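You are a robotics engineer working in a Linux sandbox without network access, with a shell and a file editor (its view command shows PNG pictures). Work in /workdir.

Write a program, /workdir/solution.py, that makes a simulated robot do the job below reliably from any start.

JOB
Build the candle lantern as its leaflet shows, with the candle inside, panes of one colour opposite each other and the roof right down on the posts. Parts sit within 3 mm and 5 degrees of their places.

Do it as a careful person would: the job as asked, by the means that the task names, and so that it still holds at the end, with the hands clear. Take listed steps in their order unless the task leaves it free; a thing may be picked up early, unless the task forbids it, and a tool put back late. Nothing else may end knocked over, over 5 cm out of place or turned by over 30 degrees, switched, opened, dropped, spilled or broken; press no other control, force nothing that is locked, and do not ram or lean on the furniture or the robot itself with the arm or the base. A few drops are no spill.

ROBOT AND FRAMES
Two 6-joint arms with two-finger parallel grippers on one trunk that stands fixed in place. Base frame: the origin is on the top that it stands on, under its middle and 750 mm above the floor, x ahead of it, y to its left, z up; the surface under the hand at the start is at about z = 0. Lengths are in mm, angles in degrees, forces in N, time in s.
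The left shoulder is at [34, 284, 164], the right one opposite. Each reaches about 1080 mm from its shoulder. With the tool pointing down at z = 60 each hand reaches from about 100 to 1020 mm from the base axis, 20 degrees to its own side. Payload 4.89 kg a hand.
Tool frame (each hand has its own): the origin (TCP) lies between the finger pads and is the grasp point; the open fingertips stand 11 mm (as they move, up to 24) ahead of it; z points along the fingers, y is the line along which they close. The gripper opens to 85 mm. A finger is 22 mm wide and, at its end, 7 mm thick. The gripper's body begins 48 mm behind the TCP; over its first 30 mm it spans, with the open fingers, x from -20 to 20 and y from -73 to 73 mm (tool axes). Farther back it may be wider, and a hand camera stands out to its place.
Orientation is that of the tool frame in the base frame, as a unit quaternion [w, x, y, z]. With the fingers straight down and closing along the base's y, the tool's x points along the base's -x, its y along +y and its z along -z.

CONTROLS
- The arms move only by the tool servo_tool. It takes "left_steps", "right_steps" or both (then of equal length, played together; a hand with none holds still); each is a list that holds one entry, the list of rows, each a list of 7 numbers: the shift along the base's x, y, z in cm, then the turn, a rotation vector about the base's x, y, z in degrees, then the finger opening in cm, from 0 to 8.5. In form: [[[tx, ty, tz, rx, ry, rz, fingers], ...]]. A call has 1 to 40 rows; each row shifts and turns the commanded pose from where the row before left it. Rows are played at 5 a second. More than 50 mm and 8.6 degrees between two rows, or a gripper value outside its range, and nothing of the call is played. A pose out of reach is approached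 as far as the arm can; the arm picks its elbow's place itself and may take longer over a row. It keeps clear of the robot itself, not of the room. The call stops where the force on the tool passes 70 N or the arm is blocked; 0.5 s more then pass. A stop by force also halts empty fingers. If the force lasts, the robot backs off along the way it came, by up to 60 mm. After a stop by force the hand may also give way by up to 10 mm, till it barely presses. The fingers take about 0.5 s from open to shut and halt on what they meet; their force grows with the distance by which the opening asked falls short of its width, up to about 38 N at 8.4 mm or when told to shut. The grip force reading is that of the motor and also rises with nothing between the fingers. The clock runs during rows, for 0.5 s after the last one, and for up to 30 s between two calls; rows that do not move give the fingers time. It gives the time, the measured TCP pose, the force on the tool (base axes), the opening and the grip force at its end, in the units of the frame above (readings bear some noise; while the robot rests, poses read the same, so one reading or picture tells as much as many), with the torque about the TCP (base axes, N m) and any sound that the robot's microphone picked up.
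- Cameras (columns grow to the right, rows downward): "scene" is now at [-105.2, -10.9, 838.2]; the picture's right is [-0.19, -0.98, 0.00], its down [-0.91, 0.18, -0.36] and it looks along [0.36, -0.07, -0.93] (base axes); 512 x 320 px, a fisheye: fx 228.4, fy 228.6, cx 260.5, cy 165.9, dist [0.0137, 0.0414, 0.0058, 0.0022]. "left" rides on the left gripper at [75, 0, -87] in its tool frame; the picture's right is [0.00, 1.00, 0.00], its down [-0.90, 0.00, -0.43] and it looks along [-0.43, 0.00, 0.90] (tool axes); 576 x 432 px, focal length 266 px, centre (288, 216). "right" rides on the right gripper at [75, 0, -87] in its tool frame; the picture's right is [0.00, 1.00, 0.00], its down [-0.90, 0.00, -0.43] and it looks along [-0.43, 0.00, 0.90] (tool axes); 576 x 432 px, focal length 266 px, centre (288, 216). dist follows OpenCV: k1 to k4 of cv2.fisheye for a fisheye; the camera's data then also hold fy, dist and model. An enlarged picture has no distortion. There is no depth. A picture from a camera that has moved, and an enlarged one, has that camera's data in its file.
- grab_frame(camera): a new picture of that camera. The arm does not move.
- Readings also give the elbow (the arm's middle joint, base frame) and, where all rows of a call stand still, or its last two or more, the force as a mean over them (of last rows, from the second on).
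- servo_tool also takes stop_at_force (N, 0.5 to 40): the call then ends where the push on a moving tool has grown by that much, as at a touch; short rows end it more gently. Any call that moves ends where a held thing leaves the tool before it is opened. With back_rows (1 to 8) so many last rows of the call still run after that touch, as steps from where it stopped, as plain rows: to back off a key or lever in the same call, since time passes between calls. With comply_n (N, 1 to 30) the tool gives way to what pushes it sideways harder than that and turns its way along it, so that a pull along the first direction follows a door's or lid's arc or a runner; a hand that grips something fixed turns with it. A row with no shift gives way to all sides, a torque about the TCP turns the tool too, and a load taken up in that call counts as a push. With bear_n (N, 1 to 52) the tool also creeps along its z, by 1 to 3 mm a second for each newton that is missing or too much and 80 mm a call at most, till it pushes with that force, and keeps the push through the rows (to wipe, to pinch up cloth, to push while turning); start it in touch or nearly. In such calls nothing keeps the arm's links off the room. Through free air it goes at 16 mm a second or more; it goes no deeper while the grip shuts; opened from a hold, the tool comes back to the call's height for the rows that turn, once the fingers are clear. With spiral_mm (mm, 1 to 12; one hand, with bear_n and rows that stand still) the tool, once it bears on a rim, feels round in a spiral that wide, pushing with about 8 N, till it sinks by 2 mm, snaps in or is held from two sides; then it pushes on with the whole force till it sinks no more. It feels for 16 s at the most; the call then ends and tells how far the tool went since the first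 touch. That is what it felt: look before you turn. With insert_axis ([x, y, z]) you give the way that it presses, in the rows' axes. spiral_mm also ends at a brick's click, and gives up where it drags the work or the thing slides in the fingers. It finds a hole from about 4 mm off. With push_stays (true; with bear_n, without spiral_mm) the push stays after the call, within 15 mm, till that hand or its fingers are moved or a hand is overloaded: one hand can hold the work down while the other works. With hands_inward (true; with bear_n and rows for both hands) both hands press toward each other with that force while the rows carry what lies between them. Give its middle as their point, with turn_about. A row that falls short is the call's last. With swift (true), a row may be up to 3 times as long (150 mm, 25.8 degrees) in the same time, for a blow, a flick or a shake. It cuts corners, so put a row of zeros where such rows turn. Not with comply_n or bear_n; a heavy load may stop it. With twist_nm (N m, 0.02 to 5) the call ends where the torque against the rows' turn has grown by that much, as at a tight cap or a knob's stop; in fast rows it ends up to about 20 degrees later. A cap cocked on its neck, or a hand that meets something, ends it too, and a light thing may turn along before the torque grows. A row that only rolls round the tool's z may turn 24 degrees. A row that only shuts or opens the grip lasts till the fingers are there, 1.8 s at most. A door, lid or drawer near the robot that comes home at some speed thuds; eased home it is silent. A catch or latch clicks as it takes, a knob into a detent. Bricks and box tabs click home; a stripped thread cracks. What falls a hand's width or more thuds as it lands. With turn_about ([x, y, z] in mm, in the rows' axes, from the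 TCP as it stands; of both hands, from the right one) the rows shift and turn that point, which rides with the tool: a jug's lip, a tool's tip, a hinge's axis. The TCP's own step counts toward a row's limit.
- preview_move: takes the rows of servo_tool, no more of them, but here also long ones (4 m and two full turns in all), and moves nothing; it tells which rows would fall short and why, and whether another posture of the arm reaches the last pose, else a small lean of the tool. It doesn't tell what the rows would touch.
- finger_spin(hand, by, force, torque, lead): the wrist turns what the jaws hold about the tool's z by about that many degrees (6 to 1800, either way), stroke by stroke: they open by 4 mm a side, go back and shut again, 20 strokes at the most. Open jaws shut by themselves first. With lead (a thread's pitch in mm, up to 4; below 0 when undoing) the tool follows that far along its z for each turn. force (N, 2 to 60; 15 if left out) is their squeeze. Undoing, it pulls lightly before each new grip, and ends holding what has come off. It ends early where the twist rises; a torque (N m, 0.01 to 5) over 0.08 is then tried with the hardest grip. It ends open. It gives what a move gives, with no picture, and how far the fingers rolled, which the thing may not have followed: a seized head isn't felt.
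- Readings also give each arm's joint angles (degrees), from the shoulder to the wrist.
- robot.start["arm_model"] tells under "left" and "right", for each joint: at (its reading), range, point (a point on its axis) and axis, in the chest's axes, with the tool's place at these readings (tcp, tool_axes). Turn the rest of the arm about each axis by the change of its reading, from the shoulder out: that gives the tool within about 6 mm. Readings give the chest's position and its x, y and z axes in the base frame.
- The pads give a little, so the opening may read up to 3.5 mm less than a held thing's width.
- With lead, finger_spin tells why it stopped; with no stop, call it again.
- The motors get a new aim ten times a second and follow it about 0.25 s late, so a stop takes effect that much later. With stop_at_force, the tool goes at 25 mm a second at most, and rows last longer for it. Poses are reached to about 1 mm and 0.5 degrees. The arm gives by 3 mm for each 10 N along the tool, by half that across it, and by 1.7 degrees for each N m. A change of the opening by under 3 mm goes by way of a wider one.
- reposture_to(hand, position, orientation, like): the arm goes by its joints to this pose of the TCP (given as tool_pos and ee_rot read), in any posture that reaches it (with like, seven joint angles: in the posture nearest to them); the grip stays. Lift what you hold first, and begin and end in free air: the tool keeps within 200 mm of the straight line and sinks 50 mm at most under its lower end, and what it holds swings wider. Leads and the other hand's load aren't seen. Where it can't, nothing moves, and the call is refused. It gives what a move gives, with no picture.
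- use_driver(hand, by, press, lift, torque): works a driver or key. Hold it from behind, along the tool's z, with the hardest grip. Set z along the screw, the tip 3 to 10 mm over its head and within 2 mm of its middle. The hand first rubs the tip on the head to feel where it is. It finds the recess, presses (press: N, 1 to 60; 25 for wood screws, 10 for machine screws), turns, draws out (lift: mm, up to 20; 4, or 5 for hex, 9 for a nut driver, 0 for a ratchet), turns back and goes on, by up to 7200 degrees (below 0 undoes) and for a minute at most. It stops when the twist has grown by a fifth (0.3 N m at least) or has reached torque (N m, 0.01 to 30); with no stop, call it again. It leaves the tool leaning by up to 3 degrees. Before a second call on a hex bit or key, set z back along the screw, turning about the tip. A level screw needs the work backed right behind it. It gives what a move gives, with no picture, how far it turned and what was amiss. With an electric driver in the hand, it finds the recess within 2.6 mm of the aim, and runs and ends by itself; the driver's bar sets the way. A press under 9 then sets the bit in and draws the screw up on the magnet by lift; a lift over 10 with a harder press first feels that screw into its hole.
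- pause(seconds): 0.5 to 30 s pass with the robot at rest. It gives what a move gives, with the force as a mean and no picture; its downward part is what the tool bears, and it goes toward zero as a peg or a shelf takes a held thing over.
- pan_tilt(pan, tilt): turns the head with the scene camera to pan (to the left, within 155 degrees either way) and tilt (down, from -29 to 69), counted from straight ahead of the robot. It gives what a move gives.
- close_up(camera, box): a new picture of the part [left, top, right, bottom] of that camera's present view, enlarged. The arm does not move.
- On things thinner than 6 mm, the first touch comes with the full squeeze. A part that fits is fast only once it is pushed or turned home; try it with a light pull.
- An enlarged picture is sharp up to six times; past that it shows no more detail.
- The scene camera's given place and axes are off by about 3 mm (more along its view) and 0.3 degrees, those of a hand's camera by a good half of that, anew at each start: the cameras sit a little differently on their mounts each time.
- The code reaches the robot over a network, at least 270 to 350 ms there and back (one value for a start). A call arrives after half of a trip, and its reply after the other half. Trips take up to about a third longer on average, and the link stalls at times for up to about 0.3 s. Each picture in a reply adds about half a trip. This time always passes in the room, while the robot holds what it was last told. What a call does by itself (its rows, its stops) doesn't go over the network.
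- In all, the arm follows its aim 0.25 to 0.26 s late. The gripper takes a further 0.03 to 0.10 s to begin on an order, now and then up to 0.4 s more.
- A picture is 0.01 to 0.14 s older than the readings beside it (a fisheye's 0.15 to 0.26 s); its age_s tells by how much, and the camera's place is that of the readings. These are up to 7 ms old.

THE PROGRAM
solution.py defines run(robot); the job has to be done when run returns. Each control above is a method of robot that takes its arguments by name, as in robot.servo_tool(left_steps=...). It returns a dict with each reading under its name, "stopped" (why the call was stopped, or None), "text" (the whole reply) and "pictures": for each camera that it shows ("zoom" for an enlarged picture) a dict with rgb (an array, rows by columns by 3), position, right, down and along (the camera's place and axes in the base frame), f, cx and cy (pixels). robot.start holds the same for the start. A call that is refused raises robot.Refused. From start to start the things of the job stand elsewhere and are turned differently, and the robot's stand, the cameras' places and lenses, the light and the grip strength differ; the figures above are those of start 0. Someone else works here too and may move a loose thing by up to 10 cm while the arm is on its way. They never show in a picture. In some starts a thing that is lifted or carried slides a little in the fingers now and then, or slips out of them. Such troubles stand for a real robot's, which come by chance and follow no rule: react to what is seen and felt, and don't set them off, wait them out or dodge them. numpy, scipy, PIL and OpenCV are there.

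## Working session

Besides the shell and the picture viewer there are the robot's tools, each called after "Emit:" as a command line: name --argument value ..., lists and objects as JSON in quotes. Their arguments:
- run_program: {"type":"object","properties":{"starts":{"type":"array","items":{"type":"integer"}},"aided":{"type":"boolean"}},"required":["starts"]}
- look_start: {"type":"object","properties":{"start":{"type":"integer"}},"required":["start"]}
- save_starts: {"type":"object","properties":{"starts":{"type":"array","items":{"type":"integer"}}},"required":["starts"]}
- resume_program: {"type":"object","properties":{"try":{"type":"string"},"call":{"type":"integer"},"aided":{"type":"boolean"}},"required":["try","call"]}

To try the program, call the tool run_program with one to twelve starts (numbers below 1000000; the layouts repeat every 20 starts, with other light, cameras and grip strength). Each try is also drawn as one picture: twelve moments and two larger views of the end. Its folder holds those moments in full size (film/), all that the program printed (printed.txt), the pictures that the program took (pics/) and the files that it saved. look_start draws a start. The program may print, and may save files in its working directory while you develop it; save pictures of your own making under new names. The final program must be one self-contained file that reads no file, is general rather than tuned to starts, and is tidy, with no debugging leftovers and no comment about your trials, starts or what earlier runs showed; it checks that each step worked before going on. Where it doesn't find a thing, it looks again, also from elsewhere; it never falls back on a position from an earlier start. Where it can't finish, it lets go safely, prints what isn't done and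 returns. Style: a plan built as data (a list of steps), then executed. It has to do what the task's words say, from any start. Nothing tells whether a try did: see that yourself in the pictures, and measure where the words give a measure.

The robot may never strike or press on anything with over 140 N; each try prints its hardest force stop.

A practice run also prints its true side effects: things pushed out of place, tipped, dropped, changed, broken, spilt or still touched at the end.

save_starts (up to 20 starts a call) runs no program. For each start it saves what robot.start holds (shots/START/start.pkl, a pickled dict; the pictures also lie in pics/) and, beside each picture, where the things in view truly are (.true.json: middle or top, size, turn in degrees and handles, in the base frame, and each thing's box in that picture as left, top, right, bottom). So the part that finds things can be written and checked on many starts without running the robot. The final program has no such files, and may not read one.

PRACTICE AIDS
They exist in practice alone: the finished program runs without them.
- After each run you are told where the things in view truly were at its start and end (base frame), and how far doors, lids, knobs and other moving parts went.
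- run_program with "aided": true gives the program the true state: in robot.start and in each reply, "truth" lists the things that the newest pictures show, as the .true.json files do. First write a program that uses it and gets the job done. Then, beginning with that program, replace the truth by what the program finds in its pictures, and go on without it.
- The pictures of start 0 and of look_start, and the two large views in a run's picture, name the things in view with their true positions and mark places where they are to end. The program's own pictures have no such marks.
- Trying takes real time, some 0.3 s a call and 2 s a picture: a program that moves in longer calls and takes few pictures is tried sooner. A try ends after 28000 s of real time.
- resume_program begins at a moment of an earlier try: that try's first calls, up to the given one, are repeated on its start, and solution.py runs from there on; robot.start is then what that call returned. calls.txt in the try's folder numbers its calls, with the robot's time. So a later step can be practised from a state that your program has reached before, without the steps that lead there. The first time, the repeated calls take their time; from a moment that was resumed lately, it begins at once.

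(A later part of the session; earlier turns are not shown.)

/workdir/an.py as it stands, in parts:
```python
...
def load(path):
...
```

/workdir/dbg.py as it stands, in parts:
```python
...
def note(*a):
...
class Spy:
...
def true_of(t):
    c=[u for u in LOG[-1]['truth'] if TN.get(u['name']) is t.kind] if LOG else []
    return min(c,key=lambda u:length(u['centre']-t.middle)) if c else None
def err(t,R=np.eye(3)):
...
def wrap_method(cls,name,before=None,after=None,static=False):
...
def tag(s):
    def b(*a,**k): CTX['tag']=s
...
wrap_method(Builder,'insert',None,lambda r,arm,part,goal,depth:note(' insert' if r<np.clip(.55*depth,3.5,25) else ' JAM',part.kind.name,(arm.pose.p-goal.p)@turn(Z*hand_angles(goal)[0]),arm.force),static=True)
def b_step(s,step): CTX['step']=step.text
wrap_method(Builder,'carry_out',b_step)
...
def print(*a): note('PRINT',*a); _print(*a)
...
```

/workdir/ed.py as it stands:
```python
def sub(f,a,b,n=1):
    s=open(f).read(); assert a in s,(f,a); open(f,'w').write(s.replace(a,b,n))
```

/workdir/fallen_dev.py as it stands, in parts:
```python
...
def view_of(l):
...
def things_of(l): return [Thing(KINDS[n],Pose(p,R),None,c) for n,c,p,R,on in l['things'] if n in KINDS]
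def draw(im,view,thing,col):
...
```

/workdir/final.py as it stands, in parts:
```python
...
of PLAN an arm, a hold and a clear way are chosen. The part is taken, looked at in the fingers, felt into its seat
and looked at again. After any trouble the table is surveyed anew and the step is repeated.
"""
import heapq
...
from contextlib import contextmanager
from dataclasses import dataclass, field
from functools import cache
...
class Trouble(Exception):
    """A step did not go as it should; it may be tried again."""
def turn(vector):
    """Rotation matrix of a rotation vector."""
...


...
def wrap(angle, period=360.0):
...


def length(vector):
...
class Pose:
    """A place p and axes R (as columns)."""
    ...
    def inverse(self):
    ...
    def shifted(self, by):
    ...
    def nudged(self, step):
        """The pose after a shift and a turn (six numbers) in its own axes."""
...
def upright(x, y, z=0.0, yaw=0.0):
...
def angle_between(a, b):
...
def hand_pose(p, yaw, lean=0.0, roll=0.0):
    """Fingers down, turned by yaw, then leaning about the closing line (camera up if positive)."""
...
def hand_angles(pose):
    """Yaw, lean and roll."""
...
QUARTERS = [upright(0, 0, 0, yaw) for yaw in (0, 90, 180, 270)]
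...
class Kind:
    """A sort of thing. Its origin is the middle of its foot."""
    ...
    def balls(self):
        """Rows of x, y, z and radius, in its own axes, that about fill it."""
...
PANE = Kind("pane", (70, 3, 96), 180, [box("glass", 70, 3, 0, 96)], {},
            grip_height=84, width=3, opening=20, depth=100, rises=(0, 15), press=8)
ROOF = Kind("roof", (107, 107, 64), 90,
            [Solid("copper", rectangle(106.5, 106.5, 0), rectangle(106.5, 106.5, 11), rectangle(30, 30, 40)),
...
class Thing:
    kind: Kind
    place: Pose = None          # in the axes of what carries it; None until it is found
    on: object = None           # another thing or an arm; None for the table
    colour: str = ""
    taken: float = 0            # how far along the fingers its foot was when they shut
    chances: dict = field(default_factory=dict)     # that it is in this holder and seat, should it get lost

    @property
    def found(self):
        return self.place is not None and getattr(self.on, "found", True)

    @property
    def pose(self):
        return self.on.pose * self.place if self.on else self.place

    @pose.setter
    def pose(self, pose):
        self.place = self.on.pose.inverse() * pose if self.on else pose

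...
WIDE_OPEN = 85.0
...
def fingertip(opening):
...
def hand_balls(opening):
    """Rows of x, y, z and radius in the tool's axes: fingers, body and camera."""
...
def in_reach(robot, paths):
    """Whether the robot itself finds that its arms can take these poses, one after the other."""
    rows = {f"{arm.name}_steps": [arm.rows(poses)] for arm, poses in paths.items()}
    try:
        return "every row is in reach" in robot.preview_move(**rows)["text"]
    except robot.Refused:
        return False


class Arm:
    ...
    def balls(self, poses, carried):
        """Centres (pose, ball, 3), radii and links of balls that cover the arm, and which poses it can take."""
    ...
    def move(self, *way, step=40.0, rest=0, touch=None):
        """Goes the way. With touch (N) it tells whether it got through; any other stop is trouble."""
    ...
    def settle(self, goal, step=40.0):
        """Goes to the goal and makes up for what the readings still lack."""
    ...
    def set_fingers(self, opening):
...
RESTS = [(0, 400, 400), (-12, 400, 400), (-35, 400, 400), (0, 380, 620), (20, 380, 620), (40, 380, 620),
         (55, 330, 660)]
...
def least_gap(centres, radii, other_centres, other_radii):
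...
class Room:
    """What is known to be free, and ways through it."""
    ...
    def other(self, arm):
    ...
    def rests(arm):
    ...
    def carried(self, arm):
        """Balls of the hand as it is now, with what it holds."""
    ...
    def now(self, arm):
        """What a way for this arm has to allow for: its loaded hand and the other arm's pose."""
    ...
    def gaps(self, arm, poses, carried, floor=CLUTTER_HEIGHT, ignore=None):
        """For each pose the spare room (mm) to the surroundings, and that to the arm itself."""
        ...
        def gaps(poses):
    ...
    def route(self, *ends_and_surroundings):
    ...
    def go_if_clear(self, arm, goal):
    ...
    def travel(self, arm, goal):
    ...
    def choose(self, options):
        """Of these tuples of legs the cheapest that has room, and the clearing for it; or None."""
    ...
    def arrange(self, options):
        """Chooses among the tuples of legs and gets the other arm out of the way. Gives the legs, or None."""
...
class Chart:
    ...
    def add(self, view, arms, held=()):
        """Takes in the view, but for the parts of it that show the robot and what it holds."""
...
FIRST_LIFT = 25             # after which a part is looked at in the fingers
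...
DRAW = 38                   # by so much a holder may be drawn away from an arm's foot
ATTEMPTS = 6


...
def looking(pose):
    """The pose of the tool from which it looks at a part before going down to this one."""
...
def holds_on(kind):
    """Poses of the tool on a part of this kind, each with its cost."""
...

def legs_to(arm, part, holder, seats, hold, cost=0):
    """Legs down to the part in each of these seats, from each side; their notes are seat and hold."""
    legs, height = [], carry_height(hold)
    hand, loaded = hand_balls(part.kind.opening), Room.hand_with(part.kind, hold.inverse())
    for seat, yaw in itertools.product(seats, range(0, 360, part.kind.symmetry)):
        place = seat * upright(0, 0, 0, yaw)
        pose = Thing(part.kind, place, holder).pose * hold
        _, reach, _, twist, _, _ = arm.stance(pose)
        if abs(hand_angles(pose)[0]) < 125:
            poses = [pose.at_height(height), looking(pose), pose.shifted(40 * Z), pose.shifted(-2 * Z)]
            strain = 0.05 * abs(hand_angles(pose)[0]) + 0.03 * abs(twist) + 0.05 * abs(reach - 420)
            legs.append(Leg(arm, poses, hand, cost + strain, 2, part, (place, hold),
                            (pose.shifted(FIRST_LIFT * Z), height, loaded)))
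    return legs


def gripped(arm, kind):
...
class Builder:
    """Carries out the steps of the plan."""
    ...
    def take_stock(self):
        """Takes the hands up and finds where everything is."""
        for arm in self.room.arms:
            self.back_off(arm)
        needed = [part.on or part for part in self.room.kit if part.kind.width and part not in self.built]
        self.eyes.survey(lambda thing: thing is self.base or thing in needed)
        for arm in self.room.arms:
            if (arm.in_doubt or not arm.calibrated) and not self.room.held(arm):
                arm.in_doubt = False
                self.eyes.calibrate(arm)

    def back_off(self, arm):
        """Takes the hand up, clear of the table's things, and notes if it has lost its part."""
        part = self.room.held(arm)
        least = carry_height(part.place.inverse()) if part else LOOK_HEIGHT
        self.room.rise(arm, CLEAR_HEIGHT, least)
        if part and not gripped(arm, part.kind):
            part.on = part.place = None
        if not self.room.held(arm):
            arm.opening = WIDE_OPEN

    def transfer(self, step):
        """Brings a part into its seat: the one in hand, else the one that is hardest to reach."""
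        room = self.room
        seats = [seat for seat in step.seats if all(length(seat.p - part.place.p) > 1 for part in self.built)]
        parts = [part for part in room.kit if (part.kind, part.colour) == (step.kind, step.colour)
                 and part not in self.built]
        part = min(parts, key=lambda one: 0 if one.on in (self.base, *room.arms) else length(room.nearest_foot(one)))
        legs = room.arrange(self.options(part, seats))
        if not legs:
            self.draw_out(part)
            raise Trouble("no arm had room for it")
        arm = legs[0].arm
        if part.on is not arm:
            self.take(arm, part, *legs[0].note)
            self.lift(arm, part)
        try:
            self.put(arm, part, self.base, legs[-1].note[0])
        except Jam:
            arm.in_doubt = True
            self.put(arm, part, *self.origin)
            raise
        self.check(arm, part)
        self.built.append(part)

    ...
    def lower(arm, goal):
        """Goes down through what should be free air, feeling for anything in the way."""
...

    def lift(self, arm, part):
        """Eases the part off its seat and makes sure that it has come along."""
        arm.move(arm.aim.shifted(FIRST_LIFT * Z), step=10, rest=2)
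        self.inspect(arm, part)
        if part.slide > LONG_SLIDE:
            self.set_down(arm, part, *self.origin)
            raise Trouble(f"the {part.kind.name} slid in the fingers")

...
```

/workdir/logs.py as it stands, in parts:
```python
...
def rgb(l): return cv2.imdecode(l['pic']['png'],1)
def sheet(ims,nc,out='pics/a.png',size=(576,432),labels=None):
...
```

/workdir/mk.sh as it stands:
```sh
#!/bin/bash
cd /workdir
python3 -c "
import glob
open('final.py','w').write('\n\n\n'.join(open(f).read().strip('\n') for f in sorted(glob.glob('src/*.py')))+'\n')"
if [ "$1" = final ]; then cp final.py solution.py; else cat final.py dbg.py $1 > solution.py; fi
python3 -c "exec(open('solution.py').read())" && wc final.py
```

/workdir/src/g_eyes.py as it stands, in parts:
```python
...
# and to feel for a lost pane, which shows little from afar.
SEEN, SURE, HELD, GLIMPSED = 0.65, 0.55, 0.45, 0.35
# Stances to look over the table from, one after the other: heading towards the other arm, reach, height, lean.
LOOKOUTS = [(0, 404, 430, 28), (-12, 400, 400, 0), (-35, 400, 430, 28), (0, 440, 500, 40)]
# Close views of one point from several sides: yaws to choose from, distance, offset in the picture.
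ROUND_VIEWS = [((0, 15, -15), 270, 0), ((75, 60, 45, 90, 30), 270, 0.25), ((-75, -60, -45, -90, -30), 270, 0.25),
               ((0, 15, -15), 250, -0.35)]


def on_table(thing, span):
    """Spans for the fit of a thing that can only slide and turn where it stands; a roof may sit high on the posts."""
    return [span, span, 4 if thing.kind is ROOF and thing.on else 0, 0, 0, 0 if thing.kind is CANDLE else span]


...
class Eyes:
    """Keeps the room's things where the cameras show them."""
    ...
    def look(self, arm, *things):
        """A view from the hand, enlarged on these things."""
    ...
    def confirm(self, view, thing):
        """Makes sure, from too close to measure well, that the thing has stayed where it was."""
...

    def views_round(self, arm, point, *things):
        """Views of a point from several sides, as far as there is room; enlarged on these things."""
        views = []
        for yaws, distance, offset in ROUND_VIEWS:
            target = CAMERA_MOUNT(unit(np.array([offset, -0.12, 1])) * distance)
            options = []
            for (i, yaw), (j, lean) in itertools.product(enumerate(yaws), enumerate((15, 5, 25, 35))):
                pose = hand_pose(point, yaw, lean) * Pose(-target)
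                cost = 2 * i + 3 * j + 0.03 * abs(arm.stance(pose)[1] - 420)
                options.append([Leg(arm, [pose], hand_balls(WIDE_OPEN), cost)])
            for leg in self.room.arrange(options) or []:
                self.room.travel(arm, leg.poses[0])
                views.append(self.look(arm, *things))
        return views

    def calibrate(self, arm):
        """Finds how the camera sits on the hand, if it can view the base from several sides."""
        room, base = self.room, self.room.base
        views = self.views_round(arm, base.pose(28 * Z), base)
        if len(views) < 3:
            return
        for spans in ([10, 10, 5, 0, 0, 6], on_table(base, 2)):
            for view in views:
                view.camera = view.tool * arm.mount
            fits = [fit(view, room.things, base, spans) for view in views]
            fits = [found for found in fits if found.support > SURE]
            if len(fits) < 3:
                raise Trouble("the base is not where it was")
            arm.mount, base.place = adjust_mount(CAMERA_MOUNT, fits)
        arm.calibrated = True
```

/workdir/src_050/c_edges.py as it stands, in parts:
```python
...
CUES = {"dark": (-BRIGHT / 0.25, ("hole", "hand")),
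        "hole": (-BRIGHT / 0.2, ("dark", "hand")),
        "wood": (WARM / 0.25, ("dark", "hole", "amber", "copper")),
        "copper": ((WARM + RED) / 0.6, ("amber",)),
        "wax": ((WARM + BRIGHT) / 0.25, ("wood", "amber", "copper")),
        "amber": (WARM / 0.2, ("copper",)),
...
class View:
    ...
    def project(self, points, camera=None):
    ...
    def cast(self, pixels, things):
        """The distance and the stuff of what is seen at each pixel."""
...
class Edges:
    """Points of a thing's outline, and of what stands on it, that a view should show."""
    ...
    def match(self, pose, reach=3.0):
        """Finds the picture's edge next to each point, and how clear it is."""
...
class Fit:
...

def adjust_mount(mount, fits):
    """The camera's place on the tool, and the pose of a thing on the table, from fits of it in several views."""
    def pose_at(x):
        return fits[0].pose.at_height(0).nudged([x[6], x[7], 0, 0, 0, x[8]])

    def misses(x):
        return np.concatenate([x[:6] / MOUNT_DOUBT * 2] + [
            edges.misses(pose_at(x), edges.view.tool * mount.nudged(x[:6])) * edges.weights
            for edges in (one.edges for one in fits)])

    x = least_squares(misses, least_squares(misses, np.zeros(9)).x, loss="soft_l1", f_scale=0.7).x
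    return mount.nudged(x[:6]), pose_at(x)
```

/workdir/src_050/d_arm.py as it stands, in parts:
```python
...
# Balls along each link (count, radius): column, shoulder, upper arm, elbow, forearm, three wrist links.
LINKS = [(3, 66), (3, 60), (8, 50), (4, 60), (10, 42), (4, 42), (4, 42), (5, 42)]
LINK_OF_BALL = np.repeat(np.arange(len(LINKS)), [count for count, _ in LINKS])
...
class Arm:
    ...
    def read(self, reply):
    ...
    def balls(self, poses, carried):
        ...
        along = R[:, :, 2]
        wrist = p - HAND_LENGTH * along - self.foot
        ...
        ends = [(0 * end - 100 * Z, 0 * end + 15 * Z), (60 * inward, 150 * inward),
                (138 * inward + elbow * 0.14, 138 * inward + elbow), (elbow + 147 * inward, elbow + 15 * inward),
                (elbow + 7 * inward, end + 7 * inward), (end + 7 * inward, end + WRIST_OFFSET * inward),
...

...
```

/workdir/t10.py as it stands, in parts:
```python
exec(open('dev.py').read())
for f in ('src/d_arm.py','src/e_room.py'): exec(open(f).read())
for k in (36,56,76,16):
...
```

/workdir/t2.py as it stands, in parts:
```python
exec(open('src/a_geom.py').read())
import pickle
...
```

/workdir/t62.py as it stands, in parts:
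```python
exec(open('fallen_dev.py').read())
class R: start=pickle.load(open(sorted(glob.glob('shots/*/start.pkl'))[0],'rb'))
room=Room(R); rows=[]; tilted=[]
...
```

```bash
cd /workdir && python3 - <<'E'
from ed import sub
sub('src/d_arm.py','(3, 60), (8, 50),','(3, 60), (10, 50),')
sub('src/d_arm.py','(138 * inward + elbow * 0.14, 138','(138 * inward - elbow * 0.05, 138')
sub('src/c_edges.py','def adjust_mount(','''def fit_freely(views, things, subject, doubts, pivot, reaches=(8, 6, 4, 3, 2)):
    """Draws a thing's outline to the edges in all the views, by shifts and turns in the pivot's axes."""
    kept, start, x = subject.place, subject.pose, np.zeros(6)

    def pose_at(x):
        return pivot.nudged(x * doubts) * pivot.inverse() * start

    def misses(x):
        pose = pose_at(x)
        return np.concatenate([x] + [edges.misses(pose) * edges.weights for edges in outlines])

    for reach in reaches:
        subject.pose = pose_at(x)
        outlines = [edges for edges in (Edges(view, things, subject) for view in views) if len(edges.points)]
        subject.place = kept
        for edges in outlines:
            edges.match(pose_at(x), reach)
        x = least_squares(misses, x, loss="cauchy", f_scale=reach / 3, xtol=1e-3).x
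    strengths = np.concatenate([np.zeros(4)] + [edges.strengths * (np.abs(edges.misses(pose_at(x))) < 1.5)
                                                for edges in outlines])
    return Fit(pose_at(x), np.mean(strengths > 0.5), np.tanh(strengths / 2.5).mean())


def adjust_mount(''')
open('src/f_chart.py','a').write('''

def stains(view, things, colour):
    """For each pixel from -1 to 1: whether wood or table is seen through a pane of this colour; 0 where unknown."""
    coarse = np.mgrid[:view.size[1]:3, :view.size[0]:3][::-1] + 1
    stuffs = view.cast(coarse.reshape(2, -1).T, things)[1].reshape(coarse.shape[1:])
    logs = cv2.resize(view.logs, stuffs.shape[::-1], interpolation=cv2.INTER_AREA)
    cue, found = logs @ CUES[colour][0], np.zeros(stuffs.shape, np.float32)
    for ground in (stuffs == "table", stuffs == "wood", stuffs == "slate"):
        if ground.any():
            found[ground] = np.clip(cue[ground] - np.median(cue[ground]) - 1.2, -1, 1)
    return cv2.resize(cv2.GaussianBlur(found, (0, 0), 1), view.size)


def likely_panes(views, things, colour, near):
    """Poses of a pane, lying or leaning anyhow near this point, that best cover what is stained in the views."""
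    maps, random = [stains(view, things, colour) for view in views], np.random.default_rng(0)
    wide, _, high = PANE.size
    face = np.array([(x, 0, z) for x in np.linspace(-0.43, 0.43, 7) * wide for z in np.linspace(-0.44, 0.44, 9) * high])

    def axes(trials):
        return Rotation.from_euler("ZXY", trials[:, 3:], degrees=True).as_matrix()

    def scores(trials):
        R, total = axes(trials), 0
        points = trials[:, None, :3] + face @ R.transpose(0, 2, 1)
        for view, stained in zip(views, maps):
            sight = trials[:, :3] - view.camera.p
            covered = cv2.remap(stained, view.project(points).astype(np.float32), None, cv2.INTER_LINEAR).mean(1)
            total += covered * np.abs((sight * R[:, :, 1]).sum(1)) / length(sight) ** 3
        return np.where(points[..., 2].min(1) > -4, total, -1)

    trials = random.uniform([*near[:2] - 130, 0, 0, -90, 0], [*near[:2] + 130, 80, 180, 90, 0], (20000, 6))
    trials = trials[np.argsort(-scores(trials))[:40]]
    for spread in np.geomspace(12, 1, 24):
        near = trials[:, None] + random.normal(size=(len(trials), 30, 6)) * np.linspace(0, spread, 30)[:, None]
        found = scores(near.reshape(-1, 6)).reshape(len(trials), -1)
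        trials = near[np.arange(len(trials)), found.argmax(1)][np.argsort(-found.max(1))][:-1]
    return [Pose(trial[:3], R) * Pose(-high / 2 * Z) for trial, R in zip(trials, axes(trials))]
''')
E
./mk.sh x_fall.py; cat > t63.py <<'E'
exec(open('fallen_dev.py').read())
ims=[];lab=[]
for run in sorted(glob.glob(sys.argv[1])):
    L=load(run); extra=[]
    for colour in ('amber','blue'):
        V=[l for l in L if l['tag']=='fallen' and l['step']==colour]
        if not V: continue
        near=[l for l in L if l['tag']=='lift' and l['step']==colour][0]['tool'][0]
        views=[view_of(l) for l in V]; things=things_of(V[0])+extra; t0=time.time()
        cands=likely_panes(views,things,colour,near); t1=time.time()
        pane=Thing(PANE,None,None,colour); fits=[]
        for c in cands[:8]:
            pane.place=c; fits.append(fit_freely(views,things+[pane],pane,np.full(6,8.),Pose(pane.middle,c.R)))
        k=np.argmax([f.contrast for f in fits]); f=fits[k]; pane.place=f.pose; extra.append(pane)
        known=[t for t in things if t.kind is PANE]
        U=[u for u in V[-1]['truth'] if u['name']=='lantern pane']
        u=max(U,key=lambda u:min(length(t.middle-u['centre']) for t in known))
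        tilt=np.degrees(np.arccos(abs(f.pose.R[2,2]))); yaw=np.degrees(np.arctan2(f.pose.R[1,0],f.pose.R[0,0]))
        print(run[-3:],colour,len(V),'true z',u['centre'][2],'tilt',u['tilt'],'| k',k,'err',np.round(pane.middle-u['centre'],1),'tilt %.0f yaw %.1f'%(tilt,wrap(yaw-u['yaw'],180)),'sup',np.round([x.support for x in fits],2),'rough %.0f'%length(cands[0](48*Z)-u['centre']),'t %.1f %.1f'%(t1-t0,time.time()-t1))
        if length(pane.middle-u['centre'])>2.5:
            for l,v in list(zip(V,views))[:3]:
                ims.append(draw(draw(rgb(l).copy(),v,pane,(0,255,0)),v,Thing(PANE,cands[0]),(255,0,0))); lab.append(run[-3:]+colour)
            ims.append(np.dstack([((stains(v,things,colour)+1)*127).astype(np.uint8)]*3)); lab.append('')
if ims: sheet(ims[:20],4,size=(384,288),labels=lab)
E
python3 t63.py 'runs/052*'
```

```text
 1472  9088 74170 final.py
300 amber 3 true z 56.0 tilt 0 | k 0 err [-156.7  -29.5  -10.6] tilt 45 yaw 11.3 sup [0.29 0.05 0.22 0.13 0.07 0.05 0.2  0.  ] rough 150 t 0.6 0.4
300 blue 3 true z 56.0 tilt 0 | k 2 err [-70.5 -18.9  -2.6] tilt 14 yaw 55.5 sup [0.17 0.2  0.21 0.14 0.19 0.11 0.13 0.12] rough 84 t 0.5 0.5
301 blue 3 true z 62.0 tilt 9 | k 0 err [-3.6 10.  -6.6] tilt 2 yaw -0.3 sup [0.62 0.59 0.26 0.24 0.27 0.21 0.21 0.24] rough 13 t 0.5 0.4
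302 amber 3 true z 65.0 tilt 32 | k 6 err [ 0.   0.1 -0.2] tilt 32 yaw 0.2 sup [0.79 0.79 0.79 0.8  0.78 0.44 0.94 0.93] rough 190 t 0.4 0.4
302 blue 3 true z 64.0 tilt 32 | k 4 err [0.4 0.  1. ] tilt 32 yaw 0.7 sup [0.92 0.92 0.92 0.92 0.93 0.92 0.92 0.92] rough 4 t 0.5 0.4
303 amber 3 true z 56.0 tilt 0 | k 6 err [ 96.1 -34.1  -2.5] tilt 66 yaw 70.0 sup [0.37 0.38 0.38 0.38 0.38 0.38 0.38 0.38] rough 102 t 0.5 0.5
303 blue 3 true z 56.0 tilt 0 | k 0 err [-45.3 -16.2   2.2] tilt 1 yaw 0.2 sup [0.94 0.18 0.14 0.   0.05 0.   0.07 0.06] rough 46 t 0.5 0.4
304 amber 3 true z 28.0 tilt 90 | k 6 err [ 1.  -0.2 -0.6] tilt 89 yaw 0.3 sup [0.9 0.9 0.9 0.9 0.9 0.9 0.9 0.9] rough 5 t 0.4 0.4
304 blue 3 true z 56.0 tilt 0 | k 1 err [ 86.9   5.1 -24.6] tilt 14 yaw 40.8 sup [0.08 0.15 0.1  0.06 0.02 0.12 0.08 0.08] rough 25 t 0.5 0.4
305 amber 3 true z 74.0 tilt 0 | k 0 err [77.4 63.5 -3.9] tilt 21 yaw -13.5 sup [0.6 0.6 0.6 0.6 0.6 0.6 0.6 0.6] rough 102 t 0.4 0.4
305 blue 3 true z 74.0 tilt 0 | k 4 err [-98.2  -1.2  -5.8] tilt 39 yaw -1.0 sup [0.94 0.94 0.93 0.94 0.94 0.94 0.94 0.94] rough 98 t 0.4 0.4
306 amber 3 true z 74.0 tilt 5 | k 1 err [0.4 0.  0.6] tilt 5 yaw 0.3 sup [0.89 0.89 0.89 0.89 0.89 0.89 0.89 0.89] rough 2 t 0.5 0.4
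306 blue 3 true z 74.0 tilt 0 | k 2 err [-0.1 -0.5  1.4] tilt 0 yaw -0.2 sup [0.93 0.93 0.93 0.93 0.93 0.28 0.14 0.17] rough 6 t 0.5 0.4
307 amber 3 true z 64.0 tilt 32 | k 2 err [-0.2  0.   1.4] tilt 32 yaw 0.5 sup [0.96 0.96 0.96 0.96 0.96 0.96 0.96 0.96] rough 4 t 0.4 0.4
307 blue 3 true z 64.0 tilt 32 | k 0 err [ 0.1 -0.3  0.9] tilt 32 yaw 0.3 sup [0.98 0.98 0.98 0.98 0.98 0.98 0.98 0.98] rough 6 t 0.5 0.4
308 amber 2 true z 66.0 tilt 32 | k 6 err [-0.8 -0.1  1.3] tilt 32 yaw -1.4 sup [0.89 0.89 0.89 0.89 0.89 0.89 0.89 0.89] rough 8 t 0.3 0.3
308 blue 3 true z 73.0 tilt 13 | k 5 err [-0.4  0.4  1.1] tilt 13 yaw 0.2 sup [0.95 0.95 0.95 0.95 0.95 0.95 0.95 0.95] rough 2 t 0.4 0.4
309 amber 3 true z 2.0 tilt 90 | k 4 err [-0.7  0.1  0.5] tilt 89 yaw 0.2 sup [0.98 0.98 0.98 0.98 0.98 0.98 0.98 0.98] rough 6 t 0.5 0.4
309 blue 3 true z 68.0 tilt 30 | k 1 err [0.4 0.1 1.2] tilt 31 yaw -0.2 sup [0.91 0.91 0.91 0.91 0.91 0.91 0.91 0.91] rough 3 t 0.4 0.4
```

```bash
cd /workdir && python3 - <<'E'
from ed import sub
sub('src/a_geom.py','import dataclass, field','import dataclass, field, replace')
sub('src/a_geom.py','''and looked at again. After any trouble the table is surveyed anew and the step is repeated.
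''','''and looked at again. After any trouble the table is surveyed anew and the step is repeated. A pane that has fallen
is lifted by its edges and passed to the other hand.
''')
sub('src/b_kit.py','''ROOF = Kind(''','''FALLEN_PANE = replace(PANE, name="fallen pane", width=70, opening=81, depth=10)     # it is held by its edges
END_OVER_END = Pose(PANE.size[2] * Z, turn(180 * X))
ROOF = Kind(''')
sub('src/b_kit.py','''should it get lost
''','''should it get lost
    last_seen: object = None    # where its middle was when it got lost

    def lose(self):
        self.last_seen, self.on, self.place = self.middle, None, None
''')
s=open('src/c_edges.py').read()
old=s[s.index('def fit_freely('):s.index('def adjust_mount(')]
sub('src/c_edges.py',old,'''def fit_freely(views, others, subject):
    """Draws a thing's outline to the nearest edges in all the views, by any shift and turn."""
    start, pivot, x = subject.pose, Pose(subject.middle), np.zeros(6)

    def pose_at(x):
        return pivot.nudged(8 * x) * pivot.inverse() * start

    def misses(x):
        pose = pose_at(x)
        return np.concatenate([x] + [edges.misses(pose) * edges.weights for edges in outlines])

    for reach in (10, 7, 4, 3, 2):
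        subject = replace(subject, place=pose_at(x), on=None)
        outlines = [edges for edges in (Edges(view, others + [subject], subject) for view in views) if len(edges.points)]
        for edges in outlines:
            edges.match(subject.pose, reach)
        x = least_squares(misses, x, loss="cauchy", f_scale=reach / 3, xtol=1e-3).x
    strengths = np.concatenate([np.zeros(4)] + [edges.strengths * (np.abs(edges.misses(pose_at(x))) < 1.5)
                                                for edges in outlines])
    return Fit(pose_at(x), np.mean(strengths > 0.5))


''')
sub('src/g_eyes.py','''GLIMPSED = 0.65, 0.55, 0.45, 0.35
''','''GLIMPSED = 0.65, 0.55, 0.45, 0.35
BEYOND_DOUBT = 0.75         # the same, to take something for a pane that may lie anyhow
''')
s=open('src/g_eyes.py').read()
sub('src/g_eyes.py',s[s.index('# Close views of one point'):s.index('def on_table')],'''# Close views of one point from several sides: yaws to choose from, distance, offset in the picture.
MOUNT_VIEWS = [((0, 15, -15), 270, 0), ((75, 60, 45, 90, 30), 270, 0.25), ((-75, -60, -45, -90, -30), 270, 0.25),
               ((0, 15, -15), 250, -0.35)]
SEARCH_VIEWS = [((0, 15, -15, 30, -30), 290, 0), ((75, 60, 45, 90, 30), 320, 0.55),
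                ((75, 60, 45, 90, 30), 320, -0.5), ((0, 15, -15, 30, -30), 310, -0.45)]


''')
sub('src/g_eyes.py','def views_round(self, arm, point, *things):','def views_round(self, arm, point, sides, *things):')
sub('src/g_eyes.py','from several sides, as far as there is room; enlarged','from these sides, as far as there is room; enlarged')
sub('src/g_eyes.py','in ROUND_VIEWS:','in sides:')
sub('src/g_eyes.py','base.pose(28 * Z), base)','base.pose(28 * Z), MOUNT_VIEWS, base)')
sub('src/g_eyes.py','''    def calibrate(self, arm):''','''    def best_fit(self, views, pane, poses):
        others = [thing for thing in self.room.things if thing is not pane]
        fits = [fit_freely(views, others, replace(pane, place=pose, on=None)) for pose in poses]
        return max(fits, key=lambda found: found.support)

    def seek(self, pane):
        """Looks from close by for a lost pane. It may have dropped into a seat, or lie or lean anyhow."""
        room, views = self.room, []
        for arm in sorted(room.arms, key=lambda arm: length(arm.foot - pane.last_seen)):
            if len(views) < 3:
                views += self.views_round(arm, [*pane.last_seen[:2], 28], SEARCH_VIEWS)
        seats = {Thing(PANE, seat, holder) for holder, seat in pane.chances}
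        others = [thing for thing in room.things if thing is not pane]
        if views:
            poses = likely_panes(views, others, pane.colour, pane.last_seen) + [seat.pose for seat in seats]
            found = self.best_fit(views, pane, poses)
            if found.support > BEYOND_DOUBT:
                fallen = Thing(FALLEN_PANE, found.pose)
                seen = next((seat for seat in seats if length(seat.middle - fallen.middle) < 10), fallen)
                pane.kind, pane.place, pane.on = seen.kind, seen.place, seen.on
        if not pane.found:
            raise Trouble("cannot find the pane")

    def follow_swivel(self, pane):
        """Measures with both hands' cameras how a pane hangs that is held by its edges."""
        poses = [pane.on.pose.nudged([0, 0, 0, 0, angle, 0]) * pane.place for angle in (0, 8, -8, 16, -16, 26, -26)]
        found = self.best_fit([self.look(arm) for arm in self.room.arms], pane, poses)
        if found.support < HELD:
            raise Trouble("the pane is not seen in the fingers")
        pane.pose = found.pose

    def calibrate(self, arm):''')
sub('src/h_work.py','''ATTEMPTS = 6
''','''BITE = 8                    # by so much the fingertips reach past the middle of a pane that they hold by its edges
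FEEL = 15                   # from so high above that they feel for what the pane lies on
STAND_OFF = Pose(-60 * Z)   # of a hand, before it takes over a pane and after it has given one
ATTEMPTS = 6
''')
sub('src/h_work.py','''def legs_to(''','''def edge_holds():
    """Poses of the tool on the long edges of a pane, each with its cost. They leave its foot free."""
    tip = fingertip(FALLEN_PANE.width)
    for height, angle, side in itertools.product((48, 60, 72, 84), range(34, 100, 8), (1, -1)):
        hold = hand_pose(Z * height, 90, side * angle)
        past = -(side * hold([(11, 0, tip), (-11, 0, tip)])[:, 1]).min()
        yield hold.shifted(side * (past - BITE) * Y), abs(angle - 90) + 0.3 * abs(height - 60)


def meetings(pane, taker, hold):
    """Poses in free air for the hand that holds a pane's edges and the one that takes its foot; the easiest first."""
    pairs = []
    for x, yaw, tilt, face, side in itertools.product((350, 290), (0, 20, -20, 40, -40), range(35, 80, 10),
                                                      QUARTERS[::2], QUARTERS[::2]):
        pose = upright(x, 0, 280, yaw) * Pose(R=turn(-taker.side * tilt * X)) * Pose(-PANE.size[2] / 2 * Z)
        pair = pose * face * END_OVER_END * pane.place.inverse(), pose * side * hold
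        if all(abs(hand_angles(one)[0]) < 135 and one.R[2, 2] < -0.15 for one in pair):
            pairs.append((100 * max(one.R[2, 2] for one in pair) + 0.2 * abs(yaw) - 0.1 * x, pair))
    return [pair for _, pair in sorted(pairs, key=lambda entry: entry[0])]


def legs_to(''')
sub('src/h_work.py','''        needed = [part.on or part for part in self.room.kit if part.kind.width and part not in self.built]
''','''        strays = [part for part in self.room.kit if part.kind in (PANE, FALLEN_PANE) and not part.on]
        for pane in strays:
            pane.kind = PANE
            if pane.found:
                pane.lose()
        needed = [part.on or part for part in self.room.kit if part.kind.width and part not in self.built + strays]
''')
sub('src/h_work.py','''                self.eyes.calibrate(arm)
''','''                self.eyes.calibrate(arm)
        for pane in strays:
            self.eyes.seek(pane)
''')
sub('src/h_work.py','''            part.on = part.place = None
        if not self''','''            part.lose()
        if not self''')
sub('src/h_work.py','''            part.on = part.place = None
            part.chances''','''            part.lose()
            part.chances''')
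sub('src/h_work.py','''        parts = [part for part in room.kit if (part.kind''','''        for pane in [part for part in room.kit if part.kind is FALLEN_PANE]:
            if not pane.on:
                self.pick_up(pane)
            self.hand_over(pane, seats)
        parts = [part for part in room.kit if (part.kind''')
sub('src/h_work.py','''    def lift(self, arm, part):''','''    def pick_up(self, pane):
        """Lifts a fallen pane by its edges. Where it lies flat, the fingertips first touch what it lies on."""
        room, kind = self.room, pane.kind
        raised = FEEL * Z * (abs(pane.pose.R[2, 1]) > 0.8)
        places = [place.shifted(raised) for place in (pane.pose, pane.pose * END_OVER_END)]
        closing = np.vstack([hand_balls(kind.opening), hand_balls(kind.width - 8)])
        legs = room.arrange([[replace(leg, carried=closing, cost=leg.cost + 150 * (1 + leg.poses[0].R[2, 2]))]
                             for arm, (hold, cost) in itertools.product(room.arms, edge_holds())
                             for leg in legs_to(arm, pane, None, places, hold, cost) if leg.poses[0].R[2, 2] < -0.6])
        if not legs:
            raise Trouble("no arm had room for the fallen pane")
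        arm, (place, hold) = legs[0].arm, legs[0].note
        pane.place, arm.opening = place.shifted(-raised), kind.opening
        room.travel(arm, looking(place * hold))
        for rise in (45, FEEL):
            self.eyes.confirm(self.eyes.look(arm), pane)
            self.lower(arm, (pane.pose * hold).shifted(rise * Z))
        arm.move(pane.pose * hold, step=1, touch=4)
        arm.set_fingers(0)
        if not gripped(arm, kind):
            arm.set_fingers(kind.opening)
            raise Trouble("the fingers missed the fallen pane")
        pane.on, pane.place = arm, arm.pose.inverse() * pane.pose
        arm.move(arm.aim.shifted(FIRST_LIFT * Z), step=5)
        self.back_off(arm)

    def hand_over(self, pane, seats):
        """Passes a pane that is held by its edges to the other hand, in a hold that suits one of the seats."""
        room, giver = self.room, pane.on
        if not giver:
            raise Trouble("the fallen pane has left the fingers")
        taker = room.other(giver)
        room.spread(*RESTS[0], 0)
        choice = room.choose([[leg] for hold, cost in holds_on(PANE)
                              for leg in legs_to(taker, Thing(PANE), self.base, seats, hold, cost)])
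        if not choice:
            raise Trouble(f"the {taker.name} arm has no room to put the pane in")
        hold, taker.opening = choice[0][0].note[1], 2 * PANE.opening
        for given, taken in meetings(pane, taker, hold):
            if (room.gaps(taker, [taken, taken * STAND_OFF], room.carried(taker)).min() >= 0
                    and room.go_if_clear(giver, given) and room.go_if_clear(taker, taken * STAND_OFF)):
                break
        else:
            raise Trouble("the hands have no room to meet")
        grip = (given * pane.place).inverse() * taken
        self.eyes.follow_swivel(pane)
        taker.settle(pane.pose * grip * STAND_OFF)
        self.lower(taker, pane.pose * grip)
        taker.set_fingers(0)
        passed = gripped(taker, PANE)
        if passed:
            pane.kind, pane.on, pane.place = PANE, taker, hold.inverse()
            pane.taken = pane.place.p[2]
        free = giver if passed else taker
        free.set_fingers(WIDE_OPEN if passed else 2 * PANE.opening)
        free.move(free.aim * STAND_OFF, step=15)
        room.spread(*RESTS[0], 0)
        if not passed:
            raise Trouble("the other hand missed the pane")

    def lift(self, arm, part):''')
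sub('dbg.py',"TN.get(u['name']) is t.kind]","TN.get(u['name']) is (PANE if t.kind is FALLEN_PANE else t.kind)]")
sub('dbg.py',"def b_step(","""def tilt_of(t): return round(float(np.degrees(np.arccos(abs(t.pose.R[2,2])))))
_best=Eyes.best_fit
def best(s,views,pane,poses):
    f=_best(s,views,pane,poses); t=Thing(PANE,f.pose)
    note(' BEST',CTX['tag'],len(views),'sup',round(float(f.support),2),t.middle,tilt_of(t),'err',err(t),'moved',float(length(t.middle-pane.middle)) if pane.found else None,angle_between(t.pose,pane.pose) if pane.found else None); return f
Eyes.best_fit=best
wrap_method(Eyes,'seek',tag('seek'),lambda r,s,p:note(' seek',p.kind.name,p.on and p.on.kind.name))
wrap_method(Builder,'pick_up',tag('pick'),lambda r,s,p:note(' picked',p.on and (p.on.name,p.on.width,np.round(hand_angles(p.on.pose)),np.round(p.place.inverse().p,1),round(np.degrees(np.arccos(-p.place.R[2,2]))))))
wrap_method(Builder,'hand_over',tag('over'),lambda r,s,p,seats:note(' passed',p.on.name,p.on.width))
def b_step(""")
E
cat > x_fall.py <<'E'
# test: each pane is let go once above the rack
DROPPED=set(); RNG=[]
_lift0=Builder.lift
def lift0(b,arm,part):
    _lift0(b,arm,part)
    if part.kind is not PANE or CTX['step'] in DROPPED: return
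    DROPPED.add(CTX['step'])
    if not RNG: RNG.append(np.random.default_rng(int(abs(b.robot.start['left_force'][0])*1000+b.robot.start['left_tool_pos'][0]*10)))
    rng=RNG[0]
    if rng.random()<0.25:
        b.room.rise(arm,250); g=arm.aim.shifted([*rng.uniform(0,40,2),0]); b.room.go_if_clear(arm,Pose(g.p,turn(Z*rng.uniform(-30,30))@g.R))
    else:
        b.room.rise(arm,arm.aim.p[2]+rng.uniform(10,125))
        arm.move(arm.aim.nudged([0,rng.uniform(-2,2),0,rng.choice([-1,1])*rng.uniform(2,4),0,rng.uniform(-2,2)]))
    arm.set_fingers(30); arm.move(arm.aim.shifted(40*Z),rest=4); arm.set_fingers(0)
    raise Trouble('DROP')
Builder.lift=lift0
E
./mk.sh x_fall.py; awk 'length>120' final.py
cat > t64.py <<'E'
# offline: room for the hand-over and for the left arm's put in every layout
exec(open('fallen_dev.py').read())
class R:
    start=pickle.load(open(sorted(glob.glob('shots/*/start.pkl'))[0],'rb')); Refused=KeyError
    def preview_move(**k): return {'text':'every row is in reach'}
room=Room(R); room.front=540
for a in room.arms: a.aim=a.pose=room.rests(a)[1]
taker,giver=room.arms; pane=room.kit[-1]; pane.kind=FALLEN_PANE; pane.on=giver
room.base.place=upright(224,-156)
for hold,cost in edge_holds():
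    if abs(hold.p[2]-60)>1: continue
    pane.place=hold.inverse(); out=None
    for k,(g,t) in enumerate(meetings(pane,taker,holds_on(PANE)[8][0])):
        if room.gaps(taker,[t,t*STAND_OFF],hand_balls(40)).min()>=0 and room.route(giver,giver.aim,g,*room.now(giver)) and room.route(taker,taker.aim,t*STAND_OFF,hand_balls(40),g):
            gap=least_gap(*taker.balls([t],hand_balls(40))[:2],*giver.balls([g],hand_balls(70))[:2])
            out=k,np.round(g.p),np.round(hand_angles(g)),np.round(t.p),np.round(hand_angles(t)),np.round(gap); break
    print(round(np.degrees(np.arccos(-hold.R[2,2]))),np.sign(hold.p[1]),*out or [None])
E
python3 t64.py
```

```text
 1607 10050 81873 final.py
        outlines = [edges for edges in (Edges(view, others + [subject], subject) for view in views) if len(edges.points)]
34 1.0 17 [285. -14. 284.] [ 70. -81.   0.] [301.  31. 295.] [-20.  -0. -65.] [31.]
34 -1.0 None
42 1.0 11 [285. -14. 284.] [ 70. -73.   0.] [301.  31. 295.] [-20.  -0. -65.] [32.]
42 -1.0 3 [345. -14. 284.] [-110.   73.    0.] [361.  31. 295.] [-20.  -0. -65.] [32.]
50 1.0 7 [285. -14. 285.] [ 70. -65.   0.] [301.  31. 295.] [-20.  -0. -65.] [33.]
50 -1.0 1 [355. -14. 285.] [-70.  65.   0.] [339.  31. 295.] [ 20.  -0. -65.] [33.]
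58 1.0 3 [345. -14. 285.] [ 70. -57.   0.] [361.  31. 295.] [-20.  -0. -65.] [34.]
58 -1.0 2 [355. -14. 285.] [-70.  57.   0.] [339.  31. 295.] [ 20.  -0. -65.] [34.]
66 1.0 8 [285. -15. 282.] [ 70. -59.   0.] [300.  28. 301.] [-20.  -0. -55.] [34.]
66 -1.0 0 [350. -16. 282.] [-90.  59.   0.] [350.  29. 301.] [  0.  -0. -55.] [34.]
74 1.0 2 [345. -14. 281.] [ 70. -51.   0.] [360.  28. 301.] [-20.  -0. -55.] [33.]
74 -1.0 0 [350. -15. 281.] [-90.  51.   0.] [350.  29. 301.] [  0.  -0. -55.] [33.]
82 1.0 6 [345. -14. 280.] [ 70. -43.   0.] [360.  28. 301.] [-20.  -0. -55.] [33.]
82 -1.0 0 [350. -15. 278.] [-90.  53.   0.] [350.  25. 305.] [  0.  -0. -45.] [32.]
90 1.0 2 [345. -13. 277.] [ 70. -45.   0.] [359.  24. 305.] [-20.  -0. -45.] [32.]
90 -1.0 0 [350. -14. 277.] [-90.  45.   0.] [350.  25. 305.] [  0.  -0. -45.] [15.]
98 1.0 3 [345. -14. 278.] [ 70. -37.   0.] [359.  24. 305.] [-20.  -0. -45.] [30.]
98 -1.0 0 [350. -15. 278.] [-90.  37.   0.] [350.  25. 305.] [  0.  -0. -45.] [1.]
```

```bash
cd /workdir && python3 - <<'E'
from ed import sub
sub('src/h_work.py','range(34, 100, 8)','range(42, 91, 8)')
sub('src/c_edges.py','''        outlines = [edges for edges in (Edges(view, others + [subject], subject) for view in views) if len(edges.points)]
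''','''        outlines = [Edges(view, others + [subject], subject) for view in views]
        outlines = [edges for edges in outlines if len(edges.points)]
''')
E
./mk.sh x_fall.py
```

```text
 1608 10053 81900 final.py
```

Emit:
run_program --starts '[312,304,307,308]' --aided true

```text
start 312: the program ran to its end; ended at 1111 s after 773 calls; force stops 0; side effects: none; picture: runs/053_start312/film.png
truly, at the start (base frame, mm): lantern base middle [369.0, -26.0, 14.0], turned -123.0 degrees; lantern post middle [403.0, 194.0, 69.0], turned -87.0 degrees; lantern post middle [399.0, 253.0, 69.0], turned -87.0 degrees; lantern post middle [340.0, 250.0, 69.0], turned -87.0 degrees; lantern post middle [343.0, 190.0, 69.0], turned -87.0 degrees; lantern pane middle [256.0, -265.0, 56.0], turned -86.0 degrees; lantern pane middle [303.0, -261.0, 56.0], turned -86.0 degrees; lantern pane middle [399.0, -254.0, 56.0], turned -86.0 degrees; lantern pane middle [351.0, -258.0, 56.0], turned -86.0 degrees; lantern candle middle [122.0, -96.0, 28.0], turned -124.0 degrees; lantern roof middle [87.0, 136.0, 32.0], turned 121.0 degrees; lantern leaflet middle [597.0, -59.0, 133.0], turned -92.0 degrees; pane block middle [327.0, -259.0, 13.0], turned -86.0 degrees; post block middle [371.0, 222.0, 14.0], turned -87.0 degrees; rod block middle [340.0, 445.0, 20.0], turned -90.0 degrees; taper rack leaflet middle [589.0, 670.0, 133.0], turned -90.0 degrees
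truly, at the end (base frame, mm): lantern base middle [369.0, -26.0, 14.0], turned -123.0 degrees; lantern post middle [380.0, -82.0, 69.0], turned -122.0 degrees; lantern post middle [424.0, -15.0, 69.0], turned -123.0 degrees; lantern post middle [357.0, 29.0, 69.0], turned -123.0 degrees; lantern post middle [313.0, -38.0, 69.0], turned -123.0 degrees; lantern pane middle [347.0, -60.0, 76.0], turned -33.0 degrees; lantern pane middle [336.0, -4.0, 76.0], turned -123.0 degrees; lantern pane middle [391.0, 7.0, 76.0], turned -32.0 degrees; lantern pane middle [402.0, -47.0, 76.0], turned -123.0 degrees; lantern candle middle [368.0, -26.0, 51.0], turned -108.0 degrees; lantern roof middle [369.0, -25.0, 152.0], turned 147.0 degrees; post block middle [371.0, 221.0, 14.0], turned -87.0 degrees; pane block middle [327.0, -259.0, 13.0], turned -86.0 degrees; lantern leaflet middle [597.0, -59.0, 133.0], turned -92.0 degrees; rod block middle [340.0, 445.0, 20.0], turned -90.0 degrees
amber pane 1 between the posts: DROP
amber pane 2 between the posts: DROP
blue pane 1 between the posts: DROP
blue pane 2 between the posts: DROP
The lantern is built.

start 304: the program ran to its end; ended at 755 s after 533 calls; force stops 0; side effects: none; picture: runs/053_start304/film.png
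truly, at the start (base frame, mm): lantern base middle [367.0, -112.0, 14.0], turned -26.0 degrees; lantern post middle [444.0, 103.0, 69.0], turned -66.0 degrees; lantern post middle [420.0, 158.0, 69.0], turned -66.0 degrees; lantern post middle [365.0, 133.0, 69.0], turned -66.0 degrees; lantern post middle [390.0, 78.0, 69.0], turned -66.0 degrees; lantern pane middle [331.0, -300.0, 56.0], turned -96.0 degrees; lantern pane middle [379.0, -305.0, 56.0], turned -96.0 degrees; lantern pane middle [475.0, -315.0, 56.0], turned -96.0 degrees; lantern pane middle [427.0, -310.0, 56.0], turned -96.0 degrees; lantern candle middle [240.0, -192.0, 28.0], turned -146.0 degrees; lantern roof middle [231.0, 112.0, 32.0], turned -84.0 degrees; wick rod middle [419.0, 316.0, 71.0], turned 90.0 degrees; post block middle [405.0, 118.0, 14.0], turned -66.0 degrees; wick rod middle [363.0, 318.0, 71.0], turned 90.0 degrees; pane block middle [403.0, -307.0, 13.0], turned -96.0 degrees; wick rod middle [417.0, 372.0, 71.0], turned 90.0 degrees
truly, at the end (base frame, mm): lantern base middle [367.0, -112.0, 14.0], turned -26.0 degrees; lantern post middle [385.0, -165.0, 69.0], turned -116.0 degrees; lantern post middle [313.0, -130.0, 69.0], turned -117.0 degrees; lantern post middle [348.0, -58.0, 69.0], turned -117.0 degrees; lantern post middle [420.0, -93.0, 69.0], turned -116.0 degrees; lantern pane middle [385.0, -76.0, 76.0], turned 154.0 degrees; lantern pane middle [379.0, -305.0, 56.0], turned -96.0 degrees; lantern pane middle [450.0, -313.0, 64.0], turned -96.0 degrees; lantern pane middle [425.0, -310.0, 56.0], turned -96.0 degrees; lantern candle middle [367.0, -111.0, 51.0], turned -137.0 degrees; lantern roof middle [231.0, 112.0, 32.0], turned -84.0 degrees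; wick rod middle [419.0, 316.0, 71.0], turned 90.0 degrees; wick rod middle [417.0, 372.0, 71.0], turned 90.0 degrees; wick rod middle [363.0, 318.0, 71.0], turned 90.0 degrees; wick rod middle [361.0, 372.0, 71.0], turned 90.0 degrees; rod block middle [390.0, 345.0, 20.0], turned -90.0 degrees
amber pane 1 between the posts: DROP
amber pane 2 between the posts: DROP
amber pane 2 between the posts: the fingers missed the pane
amber pane 2 between the posts: the fingers missed the pane
amber pane 2 between the posts: cannot find the pane
amber pane 2 between the posts: cannot find the pane
amber pane 2 between the posts: cannot find the pane
Giving up, as it failed 6 times. Not done: amber pane 2 between the posts; blue pane 1 between the posts; blue pane 2 between the posts; roof down on the posts

start 307: the program ran to its end; ended at 719 s after 521 calls; force stops 0; side effects: none; picture: runs/053_start307/film.png
truly, at the start (base frame, mm): lantern base middle [284.0, -32.0, 14.0], turned 49.0 degrees; lantern post middle [413.0, 101.0, 69.0], turned -112.0 degrees; lantern post middle [436.0, 156.0, 69.0], turned -112.0 degrees; lantern post middle [380.0, 179.0, 69.0], turned -112.0 degrees; lantern post middle [358.0, 123.0, 69.0], turned -112.0 degrees; lantern pane middle [288.0, -209.0, 56.0], turned -125.0 degrees; lantern pane middle [328.0, -237.0, 56.0], turned -125.0 degrees; lantern pane middle [407.0, -292.0, 56.0], turned -125.0 degrees; lantern pane middle [367.0, -264.0, 56.0], turned -125.0 degrees; lantern candle middle [160.0, -69.0, 28.0], turned -28.0 degrees; lantern roof middle [143.0, 151.0, 32.0], turned -58.0 degrees; lantern leaflet middle [585.0, -56.0, 133.0], turned -92.0 degrees; pane block middle [348.0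, -251.0, 13.0], turned -125.0 degrees; post block middle [397.0, 140.0, 14.0], turned -112.0 degrees; wick rod middle [369.0, 416.0, 71.0], turned 90.0 degrees; wick rod middle [313.0, 418.0, 71.0], turned 90.0 degrees
truly, at the end (base frame, mm): lantern base middle [284.0, -32.0, 14.0], turned 49.0 degrees; lantern post middle [288.0, -88.0, 69.0], turned -131.0 degrees; lantern post middle [341.0, -28.0, 69.0], turned -131.0 degrees; lantern post middle [280.0, 25.0, 69.0], turned -131.0 degrees; lantern post middle [228.0, -36.0, 69.0], turned -131.0 degrees; lantern pane middle [310.0, -1.0, 76.0], turned -41.0 degrees; lantern pane middle [330.0, -238.0, 56.0], turned -125.0 degrees; lantern pane middle [441.0, -167.0, 2.0], turned 0.0 degrees; lantern pane middle [367.0, -264.0, 56.0], turned -125.0 degrees; lantern candle middle [284.0, -32.0, 51.0], turned -50.0 degrees; lantern roof middle [143.0, 151.0, 32.0], turned -58.0 degrees; wick rod middle [369.0, 416.0, 71.0], turned 90.0 degrees; wick rod middle [313.0, 418.0, 71.0], turned 90.0 degrees; wick rod middle [367.0, 472.0, 71.0], turned 90.0 degrees; wick rod middle [311.0, 472.0, 71.0], turned 90.0 degrees; pane block middle [348.0, -251.0, 13.0], turned -125.0 degrees
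amber pane 1 between the posts: DROP
amber pane 2 between the posts: DROP
amber pane 2 between the posts: cannot find the pane
amber pane 2 between the posts: cannot find the pane
amber pane 2 between the posts: cannot find the pane
amber pane 2 between the posts: cannot find the pane
amber pane 2 between the posts: cannot find the pane
Giving up, as it failed 6 times. Not done: amber pane 2 between the posts; blue pane 1 between the posts; blue pane 2 between the posts; roof down on the posts

start 308: the program ran to its end; ended at 662 s after 465 calls; force stops 0; side effects: none; picture: runs/053_start308/film.png
truly, at the start (base frame, mm): lantern base middle [289.0, -70.0, 14.0], turned 4.0 degrees; lantern post middle [415.0, 142.0, 69.0], turned -97.0 degrees; lantern post middle [422.0, 201.0, 69.0], turned -97.0 degrees; lantern post middle [363.0, 208.0, 69.0], turned -97.0 degrees; lantern post middle [356.0, 149.0, 69.0], turned -97.0 degrees; lantern pane middle [201.0, -330.0, 56.0], turned -63.0 degrees; lantern pane middle [243.0, -309.0, 56.0], turned -63.0 degrees; lantern pane middle [329.0, -265.0, 56.0], turned -63.0 degrees; lantern pane middle [286.0, -287.0, 56.0], turned -63.0 degrees; lantern candle middle [143.0, -149.0, 28.0], turned 76.0 degrees; lantern roof middle [182.0, 98.0, 32.0], turned -7.0 degrees; lantern leaflet middle [542.0, -173.0, 133.0], turned -76.0 degrees; post block middle [389.0, 175.0, 14.0], turned -97.0 degrees; wick rod middle [369.0, 366.0, 71.0], turned 90.0 degrees; wick rod middle [313.0, 368.0, 71.0], turned 90.0 degrees; wick rod middle [367.0, 422.0, 71.0], turned 90.0 degrees
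truly, at the end (base frame, mm): lantern base middle [289.0, -70.0, 14.0], turned 4.0 degrees; lantern post middle [331.0, -107.0, 69.0], turned -86.0 degrees; lantern post middle [252.0, -112.0, 69.0], turned -86.0 degrees; lantern post middle [246.0, -33.0, 69.0], turned -86.0 degrees; lantern post middle [326.0, -27.0, 69.0], turned -86.0 degrees; lantern pane middle [223.0, -320.0, 64.0], turned -63.0 degrees; lantern pane middle [245.0, -308.0, 56.0], turned -63.0 degrees; lantern pane middle [329.0, -265.0, 56.0], turned -63.0 degrees; lantern pane middle [286.0, -287.0, 56.0], turned -63.0 degrees; lantern candle middle [290.0, -69.0, 51.0], turned -165.0 degrees; lantern roof middle [182.0, 98.0, 32.0], turned -7.0 degrees; wick rod middle [369.0, 366.0, 71.0], turned 90.0 degrees; wick rod middle [367.0, 422.0, 71.0], turned 90.0 degrees; wick rod middle [313.0, 368.0, 71.0], turned 90.0 degrees; lantern leaflet middle [542.0, -173.0, 133.0], turned -76.0 degrees; wick rod middle [311.0, 422.0, 71.0], turned 90.0 degrees
candle into the round recess: the candle has moved
amber pane 1 between the posts: DROP
amber pane 1 between the posts: no arm had room for the fallen pane
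amber pane 1 between the posts: no arm had room for the fallen pane
amber pane 1 between the posts: no arm had room for the fallen pane
amber pane 1 between the posts: no arm had room for the fallen pane
amber pane 1 between the posts: no arm had room for the fallen pane
Giving up, as it failed 6 times. Not done: amber pane 1 between the posts; amber pane 2 between the posts; blue pane 1 between the posts; blue pane 2 between the posts; roof down on the posts
```

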